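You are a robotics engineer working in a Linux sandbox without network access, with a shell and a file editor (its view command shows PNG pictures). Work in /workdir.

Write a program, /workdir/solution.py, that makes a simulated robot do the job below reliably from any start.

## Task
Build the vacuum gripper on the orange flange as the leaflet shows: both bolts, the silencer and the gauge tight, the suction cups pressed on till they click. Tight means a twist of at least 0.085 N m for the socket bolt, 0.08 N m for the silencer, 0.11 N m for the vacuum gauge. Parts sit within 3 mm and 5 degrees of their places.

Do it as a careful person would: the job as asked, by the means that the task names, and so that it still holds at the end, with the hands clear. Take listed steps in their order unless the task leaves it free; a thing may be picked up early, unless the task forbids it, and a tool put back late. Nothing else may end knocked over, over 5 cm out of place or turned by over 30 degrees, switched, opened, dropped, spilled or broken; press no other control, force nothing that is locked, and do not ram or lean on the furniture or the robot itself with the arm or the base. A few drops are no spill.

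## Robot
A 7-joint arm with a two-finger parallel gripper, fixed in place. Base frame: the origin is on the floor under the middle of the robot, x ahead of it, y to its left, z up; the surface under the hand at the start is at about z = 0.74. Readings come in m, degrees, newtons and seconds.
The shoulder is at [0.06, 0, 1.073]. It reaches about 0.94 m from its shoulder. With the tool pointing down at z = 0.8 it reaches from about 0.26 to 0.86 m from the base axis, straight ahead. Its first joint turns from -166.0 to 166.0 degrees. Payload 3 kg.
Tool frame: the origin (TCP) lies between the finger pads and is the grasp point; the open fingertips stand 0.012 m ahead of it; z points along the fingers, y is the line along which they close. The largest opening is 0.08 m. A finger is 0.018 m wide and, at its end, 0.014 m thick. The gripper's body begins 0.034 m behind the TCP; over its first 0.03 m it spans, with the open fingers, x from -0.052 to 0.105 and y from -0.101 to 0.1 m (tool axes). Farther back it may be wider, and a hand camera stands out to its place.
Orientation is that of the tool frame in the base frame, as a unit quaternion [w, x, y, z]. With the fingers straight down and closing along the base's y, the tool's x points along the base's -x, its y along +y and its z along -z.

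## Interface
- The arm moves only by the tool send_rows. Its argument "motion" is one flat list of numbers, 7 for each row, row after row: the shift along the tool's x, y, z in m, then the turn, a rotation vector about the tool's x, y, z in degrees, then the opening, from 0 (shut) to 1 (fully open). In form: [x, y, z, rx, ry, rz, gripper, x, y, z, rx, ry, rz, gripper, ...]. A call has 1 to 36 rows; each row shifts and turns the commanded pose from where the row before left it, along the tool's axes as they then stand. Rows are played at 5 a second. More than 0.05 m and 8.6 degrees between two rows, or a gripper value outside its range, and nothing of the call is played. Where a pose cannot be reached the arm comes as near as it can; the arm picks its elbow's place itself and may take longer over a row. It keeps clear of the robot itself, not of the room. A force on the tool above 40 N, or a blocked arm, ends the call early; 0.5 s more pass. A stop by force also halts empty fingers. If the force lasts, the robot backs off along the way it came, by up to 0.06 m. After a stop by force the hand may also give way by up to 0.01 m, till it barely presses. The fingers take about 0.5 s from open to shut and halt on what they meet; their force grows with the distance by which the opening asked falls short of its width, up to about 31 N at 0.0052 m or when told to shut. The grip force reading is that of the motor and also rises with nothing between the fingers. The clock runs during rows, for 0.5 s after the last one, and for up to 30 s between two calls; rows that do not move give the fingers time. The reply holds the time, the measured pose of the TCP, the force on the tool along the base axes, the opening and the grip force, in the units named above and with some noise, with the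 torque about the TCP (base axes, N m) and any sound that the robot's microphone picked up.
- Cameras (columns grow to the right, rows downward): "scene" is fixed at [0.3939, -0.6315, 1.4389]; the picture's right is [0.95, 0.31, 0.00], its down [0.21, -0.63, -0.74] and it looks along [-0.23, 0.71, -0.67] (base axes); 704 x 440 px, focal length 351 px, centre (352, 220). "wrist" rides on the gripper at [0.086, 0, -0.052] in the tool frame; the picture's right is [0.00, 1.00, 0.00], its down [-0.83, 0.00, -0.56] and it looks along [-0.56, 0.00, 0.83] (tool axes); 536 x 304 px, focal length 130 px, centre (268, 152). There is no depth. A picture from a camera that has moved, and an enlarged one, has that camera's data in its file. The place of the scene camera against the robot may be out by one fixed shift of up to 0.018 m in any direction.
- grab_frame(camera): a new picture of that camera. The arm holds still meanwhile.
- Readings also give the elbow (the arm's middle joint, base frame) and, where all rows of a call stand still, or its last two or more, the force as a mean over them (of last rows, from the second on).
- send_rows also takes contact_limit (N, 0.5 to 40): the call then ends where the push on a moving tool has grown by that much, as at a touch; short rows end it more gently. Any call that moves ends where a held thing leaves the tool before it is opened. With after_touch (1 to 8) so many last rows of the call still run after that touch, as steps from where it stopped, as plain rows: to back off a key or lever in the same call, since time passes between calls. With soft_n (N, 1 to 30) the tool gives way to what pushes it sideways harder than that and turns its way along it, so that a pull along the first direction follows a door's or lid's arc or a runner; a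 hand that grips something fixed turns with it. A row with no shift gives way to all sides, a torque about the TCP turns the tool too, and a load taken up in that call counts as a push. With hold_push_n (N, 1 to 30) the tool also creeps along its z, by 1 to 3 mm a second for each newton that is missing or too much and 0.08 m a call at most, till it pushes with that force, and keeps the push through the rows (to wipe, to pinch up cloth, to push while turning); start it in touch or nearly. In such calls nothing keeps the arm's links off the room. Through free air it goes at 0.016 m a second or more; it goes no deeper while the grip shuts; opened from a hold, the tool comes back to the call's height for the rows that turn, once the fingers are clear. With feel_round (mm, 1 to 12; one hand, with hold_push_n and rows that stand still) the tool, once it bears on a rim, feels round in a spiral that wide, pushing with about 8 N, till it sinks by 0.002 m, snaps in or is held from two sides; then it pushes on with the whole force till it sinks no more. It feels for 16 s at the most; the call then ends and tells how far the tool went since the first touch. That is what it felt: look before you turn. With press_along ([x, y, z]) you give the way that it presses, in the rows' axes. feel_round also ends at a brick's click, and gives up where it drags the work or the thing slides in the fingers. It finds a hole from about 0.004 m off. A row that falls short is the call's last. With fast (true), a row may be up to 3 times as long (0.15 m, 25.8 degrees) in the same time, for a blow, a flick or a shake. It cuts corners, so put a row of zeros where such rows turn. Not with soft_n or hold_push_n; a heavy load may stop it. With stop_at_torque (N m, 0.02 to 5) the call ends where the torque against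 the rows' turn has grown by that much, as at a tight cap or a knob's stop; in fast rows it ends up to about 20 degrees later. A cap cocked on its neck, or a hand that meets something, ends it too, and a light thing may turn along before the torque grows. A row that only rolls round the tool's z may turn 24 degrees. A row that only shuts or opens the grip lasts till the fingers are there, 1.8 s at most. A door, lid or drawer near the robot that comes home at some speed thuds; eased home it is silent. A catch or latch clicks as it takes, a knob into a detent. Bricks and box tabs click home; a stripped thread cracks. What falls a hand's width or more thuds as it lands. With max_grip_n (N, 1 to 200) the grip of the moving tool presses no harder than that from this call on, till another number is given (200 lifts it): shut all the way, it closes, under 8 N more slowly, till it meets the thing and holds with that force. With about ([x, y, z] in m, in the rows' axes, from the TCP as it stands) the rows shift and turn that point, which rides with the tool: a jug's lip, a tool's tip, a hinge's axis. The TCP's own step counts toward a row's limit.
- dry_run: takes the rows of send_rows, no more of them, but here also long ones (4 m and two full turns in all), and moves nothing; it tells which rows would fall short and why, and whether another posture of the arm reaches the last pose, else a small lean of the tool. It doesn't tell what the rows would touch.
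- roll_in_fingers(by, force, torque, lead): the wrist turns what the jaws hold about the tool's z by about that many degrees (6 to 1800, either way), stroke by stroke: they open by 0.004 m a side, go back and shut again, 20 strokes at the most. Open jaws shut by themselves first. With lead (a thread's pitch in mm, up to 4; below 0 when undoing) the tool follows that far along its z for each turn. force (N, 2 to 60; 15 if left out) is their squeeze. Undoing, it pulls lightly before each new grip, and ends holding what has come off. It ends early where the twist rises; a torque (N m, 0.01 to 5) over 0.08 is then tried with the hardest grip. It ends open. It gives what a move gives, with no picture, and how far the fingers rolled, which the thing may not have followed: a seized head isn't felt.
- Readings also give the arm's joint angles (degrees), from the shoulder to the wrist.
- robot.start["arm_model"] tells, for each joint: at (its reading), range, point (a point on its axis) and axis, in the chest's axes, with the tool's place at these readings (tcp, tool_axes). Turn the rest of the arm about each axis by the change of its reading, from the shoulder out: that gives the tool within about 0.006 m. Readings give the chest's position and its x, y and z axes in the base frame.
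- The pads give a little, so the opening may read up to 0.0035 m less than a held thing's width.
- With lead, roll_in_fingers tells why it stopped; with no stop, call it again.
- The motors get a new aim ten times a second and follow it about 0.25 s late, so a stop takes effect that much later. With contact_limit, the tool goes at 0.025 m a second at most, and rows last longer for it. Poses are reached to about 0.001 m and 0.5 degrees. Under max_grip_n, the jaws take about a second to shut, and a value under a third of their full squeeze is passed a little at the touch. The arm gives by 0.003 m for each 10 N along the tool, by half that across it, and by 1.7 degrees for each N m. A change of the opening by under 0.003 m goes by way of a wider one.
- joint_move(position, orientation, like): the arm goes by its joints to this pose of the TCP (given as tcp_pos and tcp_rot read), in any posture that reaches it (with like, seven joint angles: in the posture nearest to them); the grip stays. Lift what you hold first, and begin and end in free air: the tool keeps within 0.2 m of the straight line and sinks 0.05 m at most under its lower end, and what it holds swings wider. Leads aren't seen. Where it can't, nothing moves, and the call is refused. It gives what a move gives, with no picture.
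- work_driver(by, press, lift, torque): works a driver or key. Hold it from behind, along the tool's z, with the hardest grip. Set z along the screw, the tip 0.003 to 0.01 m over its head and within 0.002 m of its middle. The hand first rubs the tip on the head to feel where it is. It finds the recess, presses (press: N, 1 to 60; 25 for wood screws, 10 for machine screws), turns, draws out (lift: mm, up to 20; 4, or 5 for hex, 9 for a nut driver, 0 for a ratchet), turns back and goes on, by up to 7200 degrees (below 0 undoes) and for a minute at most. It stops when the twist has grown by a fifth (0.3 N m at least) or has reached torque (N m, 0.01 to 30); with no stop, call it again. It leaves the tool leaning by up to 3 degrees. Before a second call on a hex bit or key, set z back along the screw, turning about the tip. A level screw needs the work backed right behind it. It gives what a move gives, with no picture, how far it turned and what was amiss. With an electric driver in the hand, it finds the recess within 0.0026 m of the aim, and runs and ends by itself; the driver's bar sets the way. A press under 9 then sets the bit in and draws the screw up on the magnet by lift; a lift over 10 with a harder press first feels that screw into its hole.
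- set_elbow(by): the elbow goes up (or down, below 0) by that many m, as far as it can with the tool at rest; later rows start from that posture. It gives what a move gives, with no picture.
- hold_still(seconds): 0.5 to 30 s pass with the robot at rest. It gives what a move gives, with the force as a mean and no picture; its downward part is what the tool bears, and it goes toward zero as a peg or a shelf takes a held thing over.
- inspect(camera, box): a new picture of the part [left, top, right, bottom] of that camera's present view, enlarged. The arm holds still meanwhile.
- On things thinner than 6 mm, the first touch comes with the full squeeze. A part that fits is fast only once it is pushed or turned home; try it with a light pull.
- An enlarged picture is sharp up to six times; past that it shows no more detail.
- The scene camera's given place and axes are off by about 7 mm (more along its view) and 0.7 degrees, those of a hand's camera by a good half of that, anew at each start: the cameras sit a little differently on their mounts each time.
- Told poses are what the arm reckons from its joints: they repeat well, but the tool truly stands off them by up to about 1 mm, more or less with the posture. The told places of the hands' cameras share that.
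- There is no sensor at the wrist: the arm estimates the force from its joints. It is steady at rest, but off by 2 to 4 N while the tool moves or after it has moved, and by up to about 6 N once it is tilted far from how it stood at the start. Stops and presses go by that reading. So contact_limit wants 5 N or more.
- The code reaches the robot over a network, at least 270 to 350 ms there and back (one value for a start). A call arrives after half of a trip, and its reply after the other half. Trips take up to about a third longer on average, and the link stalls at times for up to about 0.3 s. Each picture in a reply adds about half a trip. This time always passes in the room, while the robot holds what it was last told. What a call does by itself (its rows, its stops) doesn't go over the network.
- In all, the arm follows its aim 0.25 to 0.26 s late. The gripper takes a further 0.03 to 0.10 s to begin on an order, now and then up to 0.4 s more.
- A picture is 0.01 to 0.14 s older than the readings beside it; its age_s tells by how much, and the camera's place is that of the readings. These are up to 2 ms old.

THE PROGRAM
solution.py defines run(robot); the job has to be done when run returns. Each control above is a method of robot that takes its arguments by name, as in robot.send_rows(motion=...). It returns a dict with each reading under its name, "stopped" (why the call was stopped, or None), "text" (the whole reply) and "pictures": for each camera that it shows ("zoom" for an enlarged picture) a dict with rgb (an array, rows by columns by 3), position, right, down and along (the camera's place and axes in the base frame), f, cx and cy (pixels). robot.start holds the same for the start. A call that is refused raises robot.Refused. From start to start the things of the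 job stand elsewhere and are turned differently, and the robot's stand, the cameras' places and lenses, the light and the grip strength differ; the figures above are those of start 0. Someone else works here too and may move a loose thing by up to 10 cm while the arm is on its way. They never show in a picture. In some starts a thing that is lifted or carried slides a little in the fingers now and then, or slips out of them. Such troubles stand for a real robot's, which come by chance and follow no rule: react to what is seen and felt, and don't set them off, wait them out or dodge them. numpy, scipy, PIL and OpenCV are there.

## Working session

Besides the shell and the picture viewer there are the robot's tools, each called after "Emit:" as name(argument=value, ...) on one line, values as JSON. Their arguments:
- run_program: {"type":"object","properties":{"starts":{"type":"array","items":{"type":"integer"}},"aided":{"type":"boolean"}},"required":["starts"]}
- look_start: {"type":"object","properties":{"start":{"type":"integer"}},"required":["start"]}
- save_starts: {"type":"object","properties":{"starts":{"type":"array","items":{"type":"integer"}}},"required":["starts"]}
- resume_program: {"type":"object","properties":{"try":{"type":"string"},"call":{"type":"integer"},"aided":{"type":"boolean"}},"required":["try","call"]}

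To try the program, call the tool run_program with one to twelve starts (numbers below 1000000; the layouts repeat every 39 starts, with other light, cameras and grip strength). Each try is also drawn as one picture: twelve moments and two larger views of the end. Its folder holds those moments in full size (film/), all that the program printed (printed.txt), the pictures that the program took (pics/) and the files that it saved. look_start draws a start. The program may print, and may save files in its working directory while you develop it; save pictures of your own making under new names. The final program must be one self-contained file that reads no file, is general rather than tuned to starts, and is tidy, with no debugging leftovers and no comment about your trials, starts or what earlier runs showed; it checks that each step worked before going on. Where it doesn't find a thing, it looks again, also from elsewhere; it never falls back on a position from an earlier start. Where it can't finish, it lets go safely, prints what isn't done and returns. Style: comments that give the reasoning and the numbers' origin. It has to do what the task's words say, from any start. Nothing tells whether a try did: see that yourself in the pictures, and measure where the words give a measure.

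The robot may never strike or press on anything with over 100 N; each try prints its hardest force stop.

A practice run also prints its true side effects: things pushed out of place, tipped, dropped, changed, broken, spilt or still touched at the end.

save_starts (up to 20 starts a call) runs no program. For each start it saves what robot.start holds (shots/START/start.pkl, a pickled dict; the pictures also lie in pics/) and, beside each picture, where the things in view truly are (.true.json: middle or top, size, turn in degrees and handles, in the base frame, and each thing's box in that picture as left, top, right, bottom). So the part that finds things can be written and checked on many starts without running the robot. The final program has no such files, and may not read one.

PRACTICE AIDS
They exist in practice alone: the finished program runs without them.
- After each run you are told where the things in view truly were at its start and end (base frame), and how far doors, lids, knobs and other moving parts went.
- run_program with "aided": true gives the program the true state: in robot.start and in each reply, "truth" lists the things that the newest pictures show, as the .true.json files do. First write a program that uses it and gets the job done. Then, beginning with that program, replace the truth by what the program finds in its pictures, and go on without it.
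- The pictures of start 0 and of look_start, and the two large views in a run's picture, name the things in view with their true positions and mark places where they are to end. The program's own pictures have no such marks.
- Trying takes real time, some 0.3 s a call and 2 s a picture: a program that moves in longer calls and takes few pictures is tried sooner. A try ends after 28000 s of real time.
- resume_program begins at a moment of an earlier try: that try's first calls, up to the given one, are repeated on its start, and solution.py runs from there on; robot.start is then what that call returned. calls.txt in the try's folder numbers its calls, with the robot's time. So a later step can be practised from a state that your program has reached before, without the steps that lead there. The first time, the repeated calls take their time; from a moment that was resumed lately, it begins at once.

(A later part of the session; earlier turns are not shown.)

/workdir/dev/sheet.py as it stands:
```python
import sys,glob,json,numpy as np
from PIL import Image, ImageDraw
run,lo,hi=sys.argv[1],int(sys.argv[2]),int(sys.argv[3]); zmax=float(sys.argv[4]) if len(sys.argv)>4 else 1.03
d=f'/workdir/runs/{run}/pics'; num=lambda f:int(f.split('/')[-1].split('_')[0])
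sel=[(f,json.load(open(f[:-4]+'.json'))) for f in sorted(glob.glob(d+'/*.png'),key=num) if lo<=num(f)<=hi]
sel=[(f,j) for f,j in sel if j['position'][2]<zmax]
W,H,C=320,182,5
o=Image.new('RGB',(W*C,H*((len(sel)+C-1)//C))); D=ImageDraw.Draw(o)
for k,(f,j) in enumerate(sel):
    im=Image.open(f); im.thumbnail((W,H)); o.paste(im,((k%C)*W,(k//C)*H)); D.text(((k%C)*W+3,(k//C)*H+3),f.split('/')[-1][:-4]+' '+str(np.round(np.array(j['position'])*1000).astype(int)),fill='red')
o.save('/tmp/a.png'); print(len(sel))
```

View /tmp/a.png

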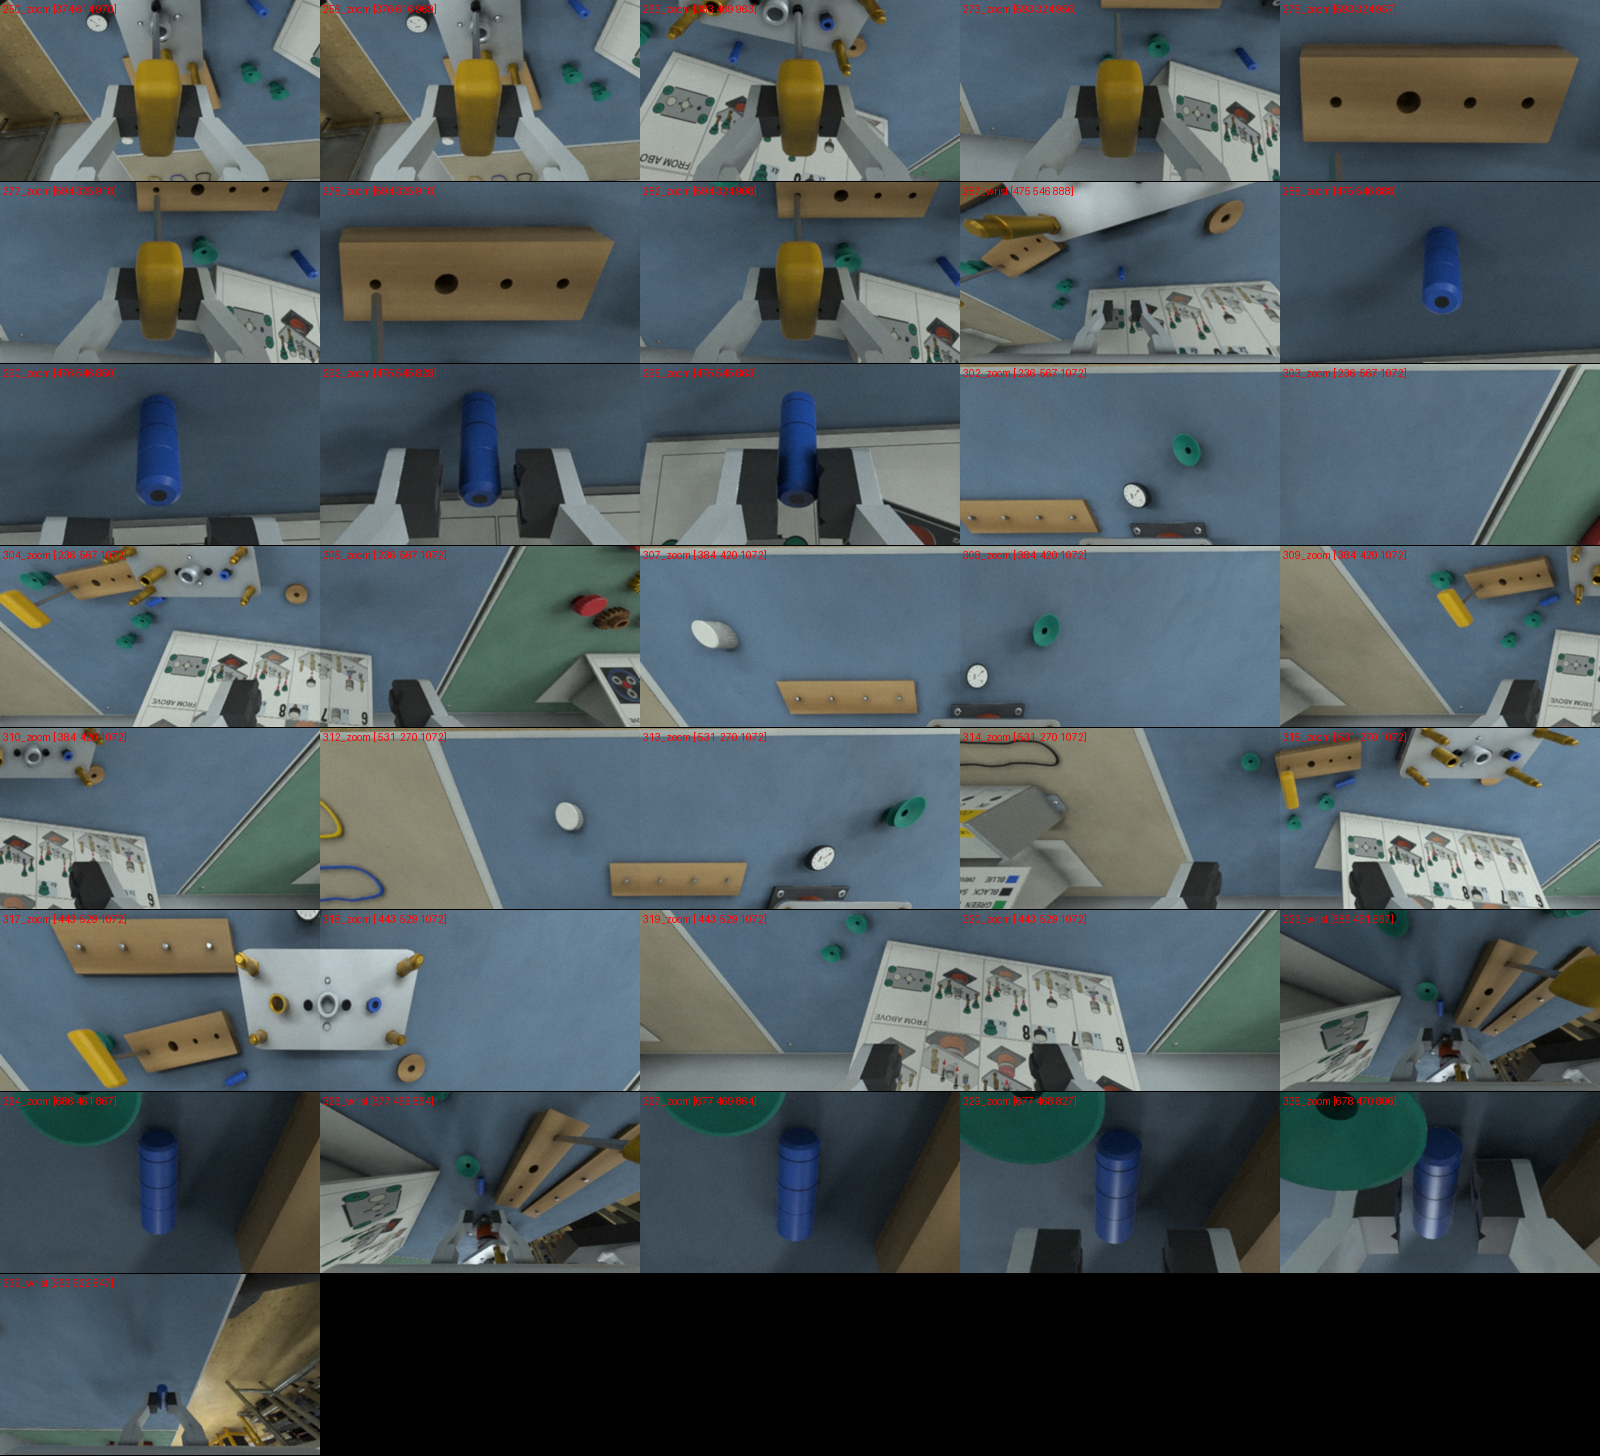

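```bash
cd /workdir; grep -n -E "arm\.(play|lower|leave_to)\(|suppress" solution.py | cut -c1-170; sed -n '/def insert/,/def height_over/p;/def twist_home/,/def fit_silencer/p;/def press_cup/,/def slide_back/p' solution.py; sed -n '276,400p' runs/064_start225/calls.txt | awk '{printf "%s:%s:%s  ", $1,$2,substr($4,1,4)}'; echo; python3 dev/sheet.py 064_start225 336 440 1.03
```

```text
1217:            arm.play(arm.line(raised(arm.aim, BENCH + 340 + 100 * bool(self.held) - arm.aim[2, 3]), 150))
1221:            arm.leave_to("joint_move", position=(tool[:3, 3] / 1000).tolist(), orientation=[w, x, y, z],
1285:        with contextlib.suppress(arm.robot.Refused):
1743:            arm.play([raised(arm.aim, pressing)])
1801:        arm.lower(raised(tool, -1), 10, speed=8)
1966:            arm.lower(raised(tool, -0.25 * force), force)
1969:                arm.lower(raised(tool, -10), 35)
1974:                arm.leave_to("send_rows", motion=[0.0] * 7 * 5, hold_push_n=min(force, 24), feel_round=3,
2095:            with contextlib.suppress(Trouble):
2098:            arm.play([arm.aim @ turn(z=-np.copysign(6, arm.reply["moment"][2]))] * 2)
2117:            reply = arm.leave_to("work_driver", by=3600, press=10, lift=5, torque=0.25)
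2162:            arm.play([arm.aim @ turn(z=2), arm.aim @ turn(z=4)])
2191:            reply = arm.leave_to("roll_in_fingers", by=1440, force=15, torque=torque + 0.1, lead=lead)
2258:        arm.leave_to("hold_still", seconds=1.0)
2259:        with contextlib.suppress(Trouble):
2311:        self.arm.play(self.arm.line(raised(self.arm.aim, 60), 100))
    def insert(self, base, seat, entry, yaw, force):
        """Put the held part on its seat in `base`; the depth reached, or a cup's click, tells that it is in."""
        arm, kind = self.arm, self.held.kind

        def short():
            return arm.pose[2, 3] - tool[2, 3]

        def home():
            return any("snap" in sound for sound in arm.sounds) if kind is cup_kind else short() < 1.5

        for attempt in range(3):
            tool = self.bring(base, seat, entry, yaw)
            arm.sounds.clear()
            # The arm gives by 0.3 mm a newton, so it has to aim that far past the seat.
            arm.lower(raised(tool, -0.25 * force), force)
            if not home() and short() < 2.5 and kind is cup_kind:
                # The cup is on its stem but has not clicked; 35 N stays under the robot's own stop at 40.
                arm.lower(raised(tool, -10), 35)
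                if short() < 0.7:
                    return
            if not home() and attempt:
                # It has missed the hole twice: feel for that in a small spiral.
                arm.leave_to("send_rows", motion=[0.0] * 7 * 5, hold_push_n=min(force, 24), feel_round=3,
                             press_along=[float(value) for value in -arm.aim[2, :3]])
            if home():
                return
            arm.go(raised(arm.aim, 20), speed=30)
        raise Trouble(f"the {kind.name} does not go in")

    def height_over(self, base, thing, highest):
    def twist_home(self, opening):
        """Turn a seated part on with the hardest grip, and open without turning back. Returns the twist that it bore.

        Rolling may end a few degrees back from the seat, so the last turn is made by hand.
        """
        arm = self.arm

        def step():
            arm.play([arm.aim @ turn(z=2), arm.aim @ turn(z=4)])
            return arm.reply["moment"][2]

        # The reading includes the wrist's own friction, which shows while the fingers are open.
        idle = np.mean([step() for _ in range(3)][1:])
        arm.jaws(0, 200)
        twists = [0.0]
        # 0.2 N m, read twice running, is well over what the task asks of either part.
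        while len(twists) < 9 and min(twists[-2:]) < 0.2:
            twists.append(step() - idle)
        arm.jaws(opening)
        return np.mean(twists[-2:])

    def screw_on(self, kind, x, y, entry, resting, seat, lead, torque):
        """Set a part on its thread and turn it down, until it bears more than `torque` and shows at its seat."""
        arm, plate, grasp = self.arm, self.plate, GRASPS[kind]
        thing = (self.built_in(kind, plate.pose @ shift(x, y))
                 or self.mount(kind, plate, shift(x, y, resting), entry, force=8))
        # It is taken anew, square and centred, since the wrist turns it about the tool's axis.
        points = self.obstacles()
        tools = [grasp.tool(plate.pose @ shift(x, y, (resting + seat) / 2 + 1), yaw, 0) for yaw in ALL_ROUND]
        tool = min((tool for tool in tools if -150 < arm.wrist_turn(tool) < 60),
                   key=lambda tool: self.strain(tool) - min(self.room(tool, grasp.opening, points), 4))
        arm.opening = grasp.opening
        self.travel(raised(tool, 25))
        arm.home_in(tool, UP)
        tool = raised(tool, (seat - resting) / 2)
        for _ in range(5):
            # The wrist's own friction adds 0.1 N m to what the robot feels.
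            reply = arm.leave_to("roll_in_fingers", by=1440, force=15, torque=torque + 0.1, lead=lead)
            arm.jaws(grasp.opening)
            arm.go(raised(arm.aim, 12), raised(tool, 12), speed=40)
            arm.home_in(tool, UP)
            borne = self.twist_home(grasp.opening) if reply["stopped"] else 0
            if borne > torque + 0.05:
                break
        self.withdraw(55)
        thing.pose = plate.pose @ shift(x, y, seat)
        height = self.height_over(plate, thing, 6)
        if borne <= torque + 0.05 or height is None or height > seat + 1.2:
            raise Trouble(f"the {kind.name} does not come tight")

    def fit_silencer(self):
    def press_cup(self, x, y):
        self.mount(cup_kind, self.plate, shift(x, y, CUP_SEAT), CUP_ENTRY, force=28)

    def slide_back(self, kind):
276:670.3:insp  277:673.5:send  278:674.0:insp  279:674.5:insp  280:675.1:insp  281:675.6:insp  282:694.0:send  283:694.4:grab  284:694.9:insp  285:701.1:send  286:701.5:grab  287:702.2:insp  288:704.1:send  289:704.5:insp  290:706.8:send  291:708.1:send  292:709.4:send  293:710.5:send  294:711.8:send  295:712.1:insp  296:713.8:send  297:715.7:send  298:721.4:send  299:721.8:grab  300:723.6:send  301:725.7:send  302:727.2:send  303:729.3:send  304:733.8:send  305:734.2:insp  306:734.7:insp  307:735.3:insp  308:735.8:insp  309:738.1:send  310:738.5:insp  311:739.1:insp  312:739.7:insp  313:740.3:insp  314:743.3:send  315:743.6:insp  316:744.1:insp  317:744.7:insp  318:745.3:insp  319:747.8:send  320:748.1:insp  321:748.7:insp  322:749.2:insp  323:749.8:insp  324:764.1:send  325:764.5:grab  326:765.1:insp  327:770.5:send  328:770.9:grab  329:771.4:insp  330:773.2:send  331:773.5:insp  332:775.8:send  333:776.9:send  334:778.2:send  335:778.6:insp  336:780.3:send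  337:782.2:send  338:782.6:insp  339:788.7:send  340:789.1:insp  341:789.7:insp  342:791.5:send  343:791.9:insp  344:792.5:insp  345:794.2:send  346:794.6:insp  347:796.5:send  348:797.7:send  349:798.8:send  350:800.1:send  351:800.5:insp  352:803.5:send  353:805.2:send  354:808.1:send  355:808.5:insp  356:809.1:insp  357:811.0:send  358:811.4:insp  359:812.0:insp  360:813.8:send  361:815.1:send  362:816.4:send  363:816.7:insp  364:819.9:send  365:825.8:send  366:827.3:send  367:829.6:send  368:830.0:insp  369:830.6:insp  370:835.3:send  371:835.7:grab  372:836.2:insp  373:838.0:send  374:838.3:insp  375:840.6:send  376:841.0:insp  377:842.8:send  378:844.7:send  379:845.0:insp  380:849.4:send  381:850.0:insp  382:850.9:insp  383:852.9:send  384:853.3:insp  385:853.9:insp  386:855.8:send  387:856.8:send  388:858.2:send  389:859.4:send  390:860.7:send  391:861.1:insp  392:864.5:send  393:866.0:send  394:868.3:send  395:868.7:insp  396:869.4:insp  397:871.5:send  398:873.8:send  399:875.0:send  400:876.3:send  
33
```

View /tmp/a.png

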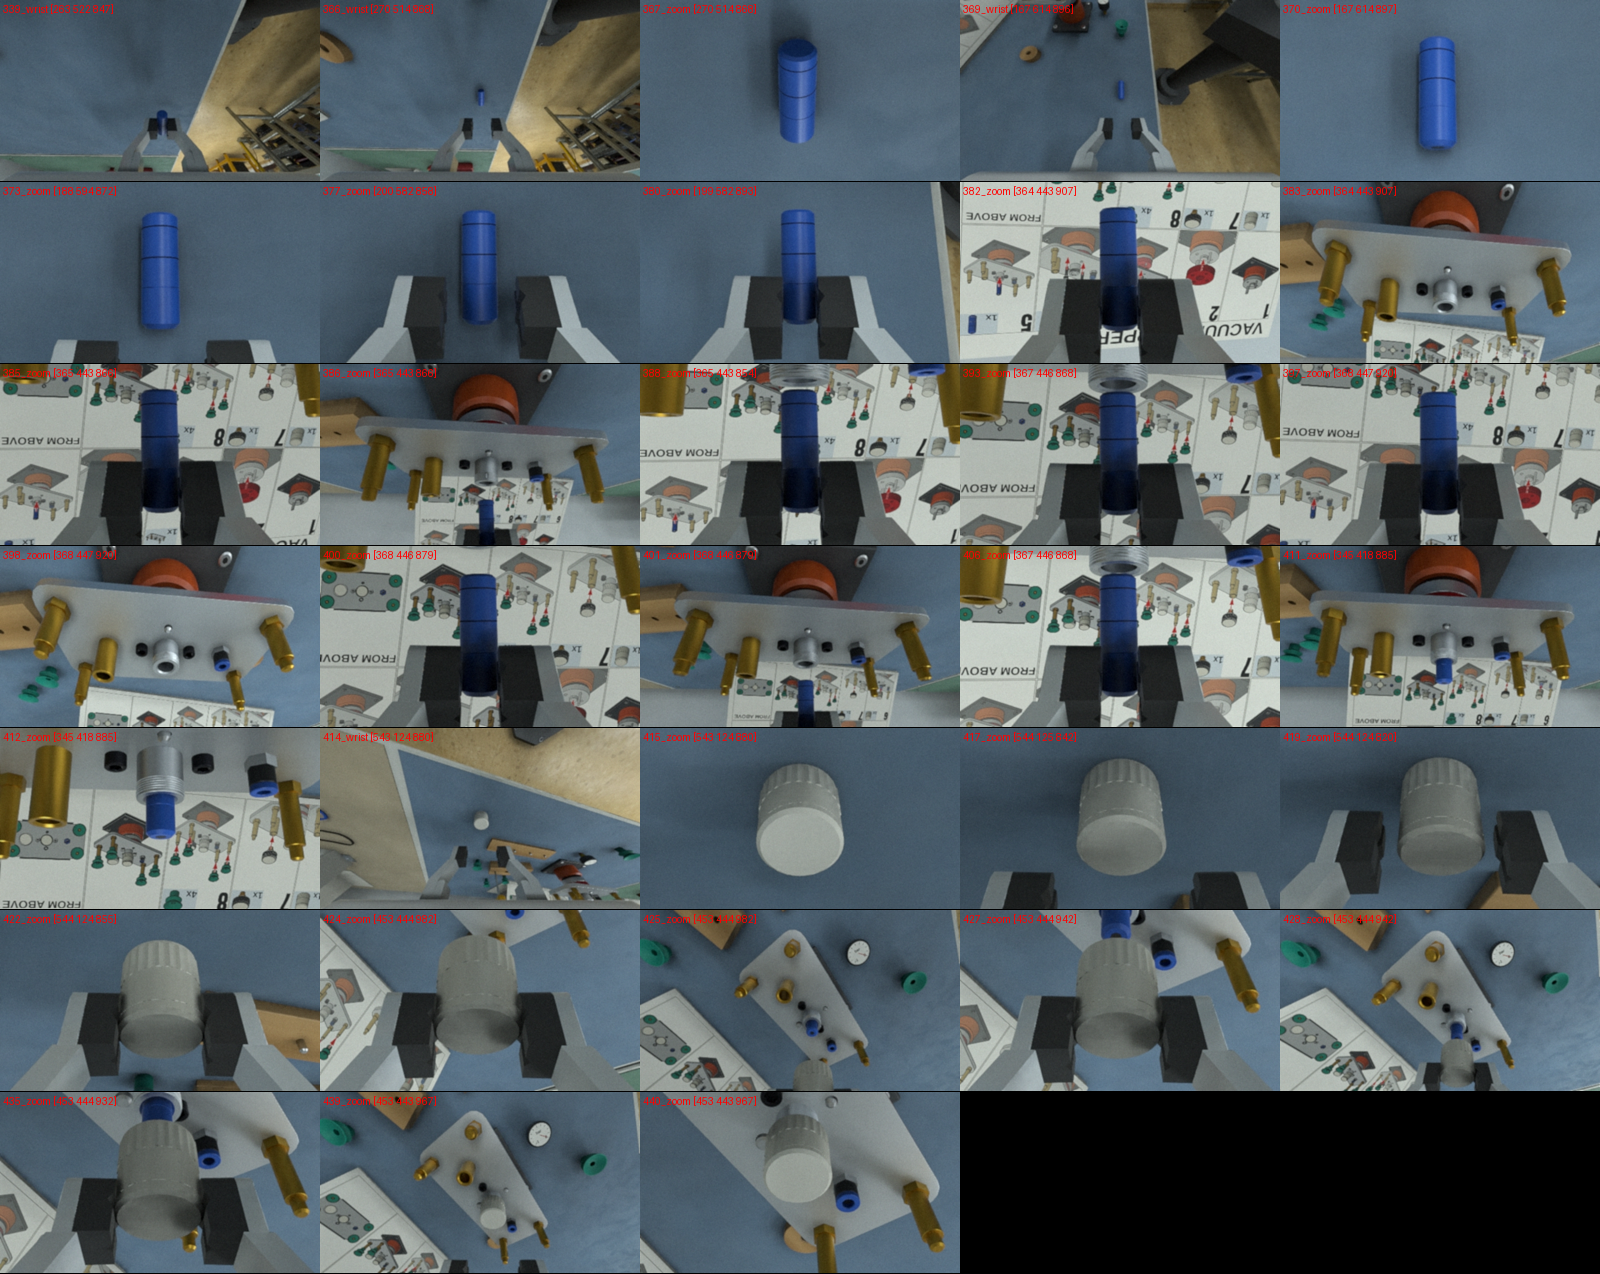

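```bash
cd /workdir; cmp solution.py runs/064_start214/solution.py && echo "same as tested"; python3 -m py_compile solution.py && echo compiles; grep -n -i -E "^import|^from|pickle|BLOB|truth|debug|start [0-9]|trial" solution.py
```

```text
same as tested
compiles
12:import contextlib
13:import itertools
15:import cv2
16:import numpy as np
17:from scipy import ndimage
18:from scipy.spatial import cKDTree
19:from scipy.spatial.transform import Rotation
```

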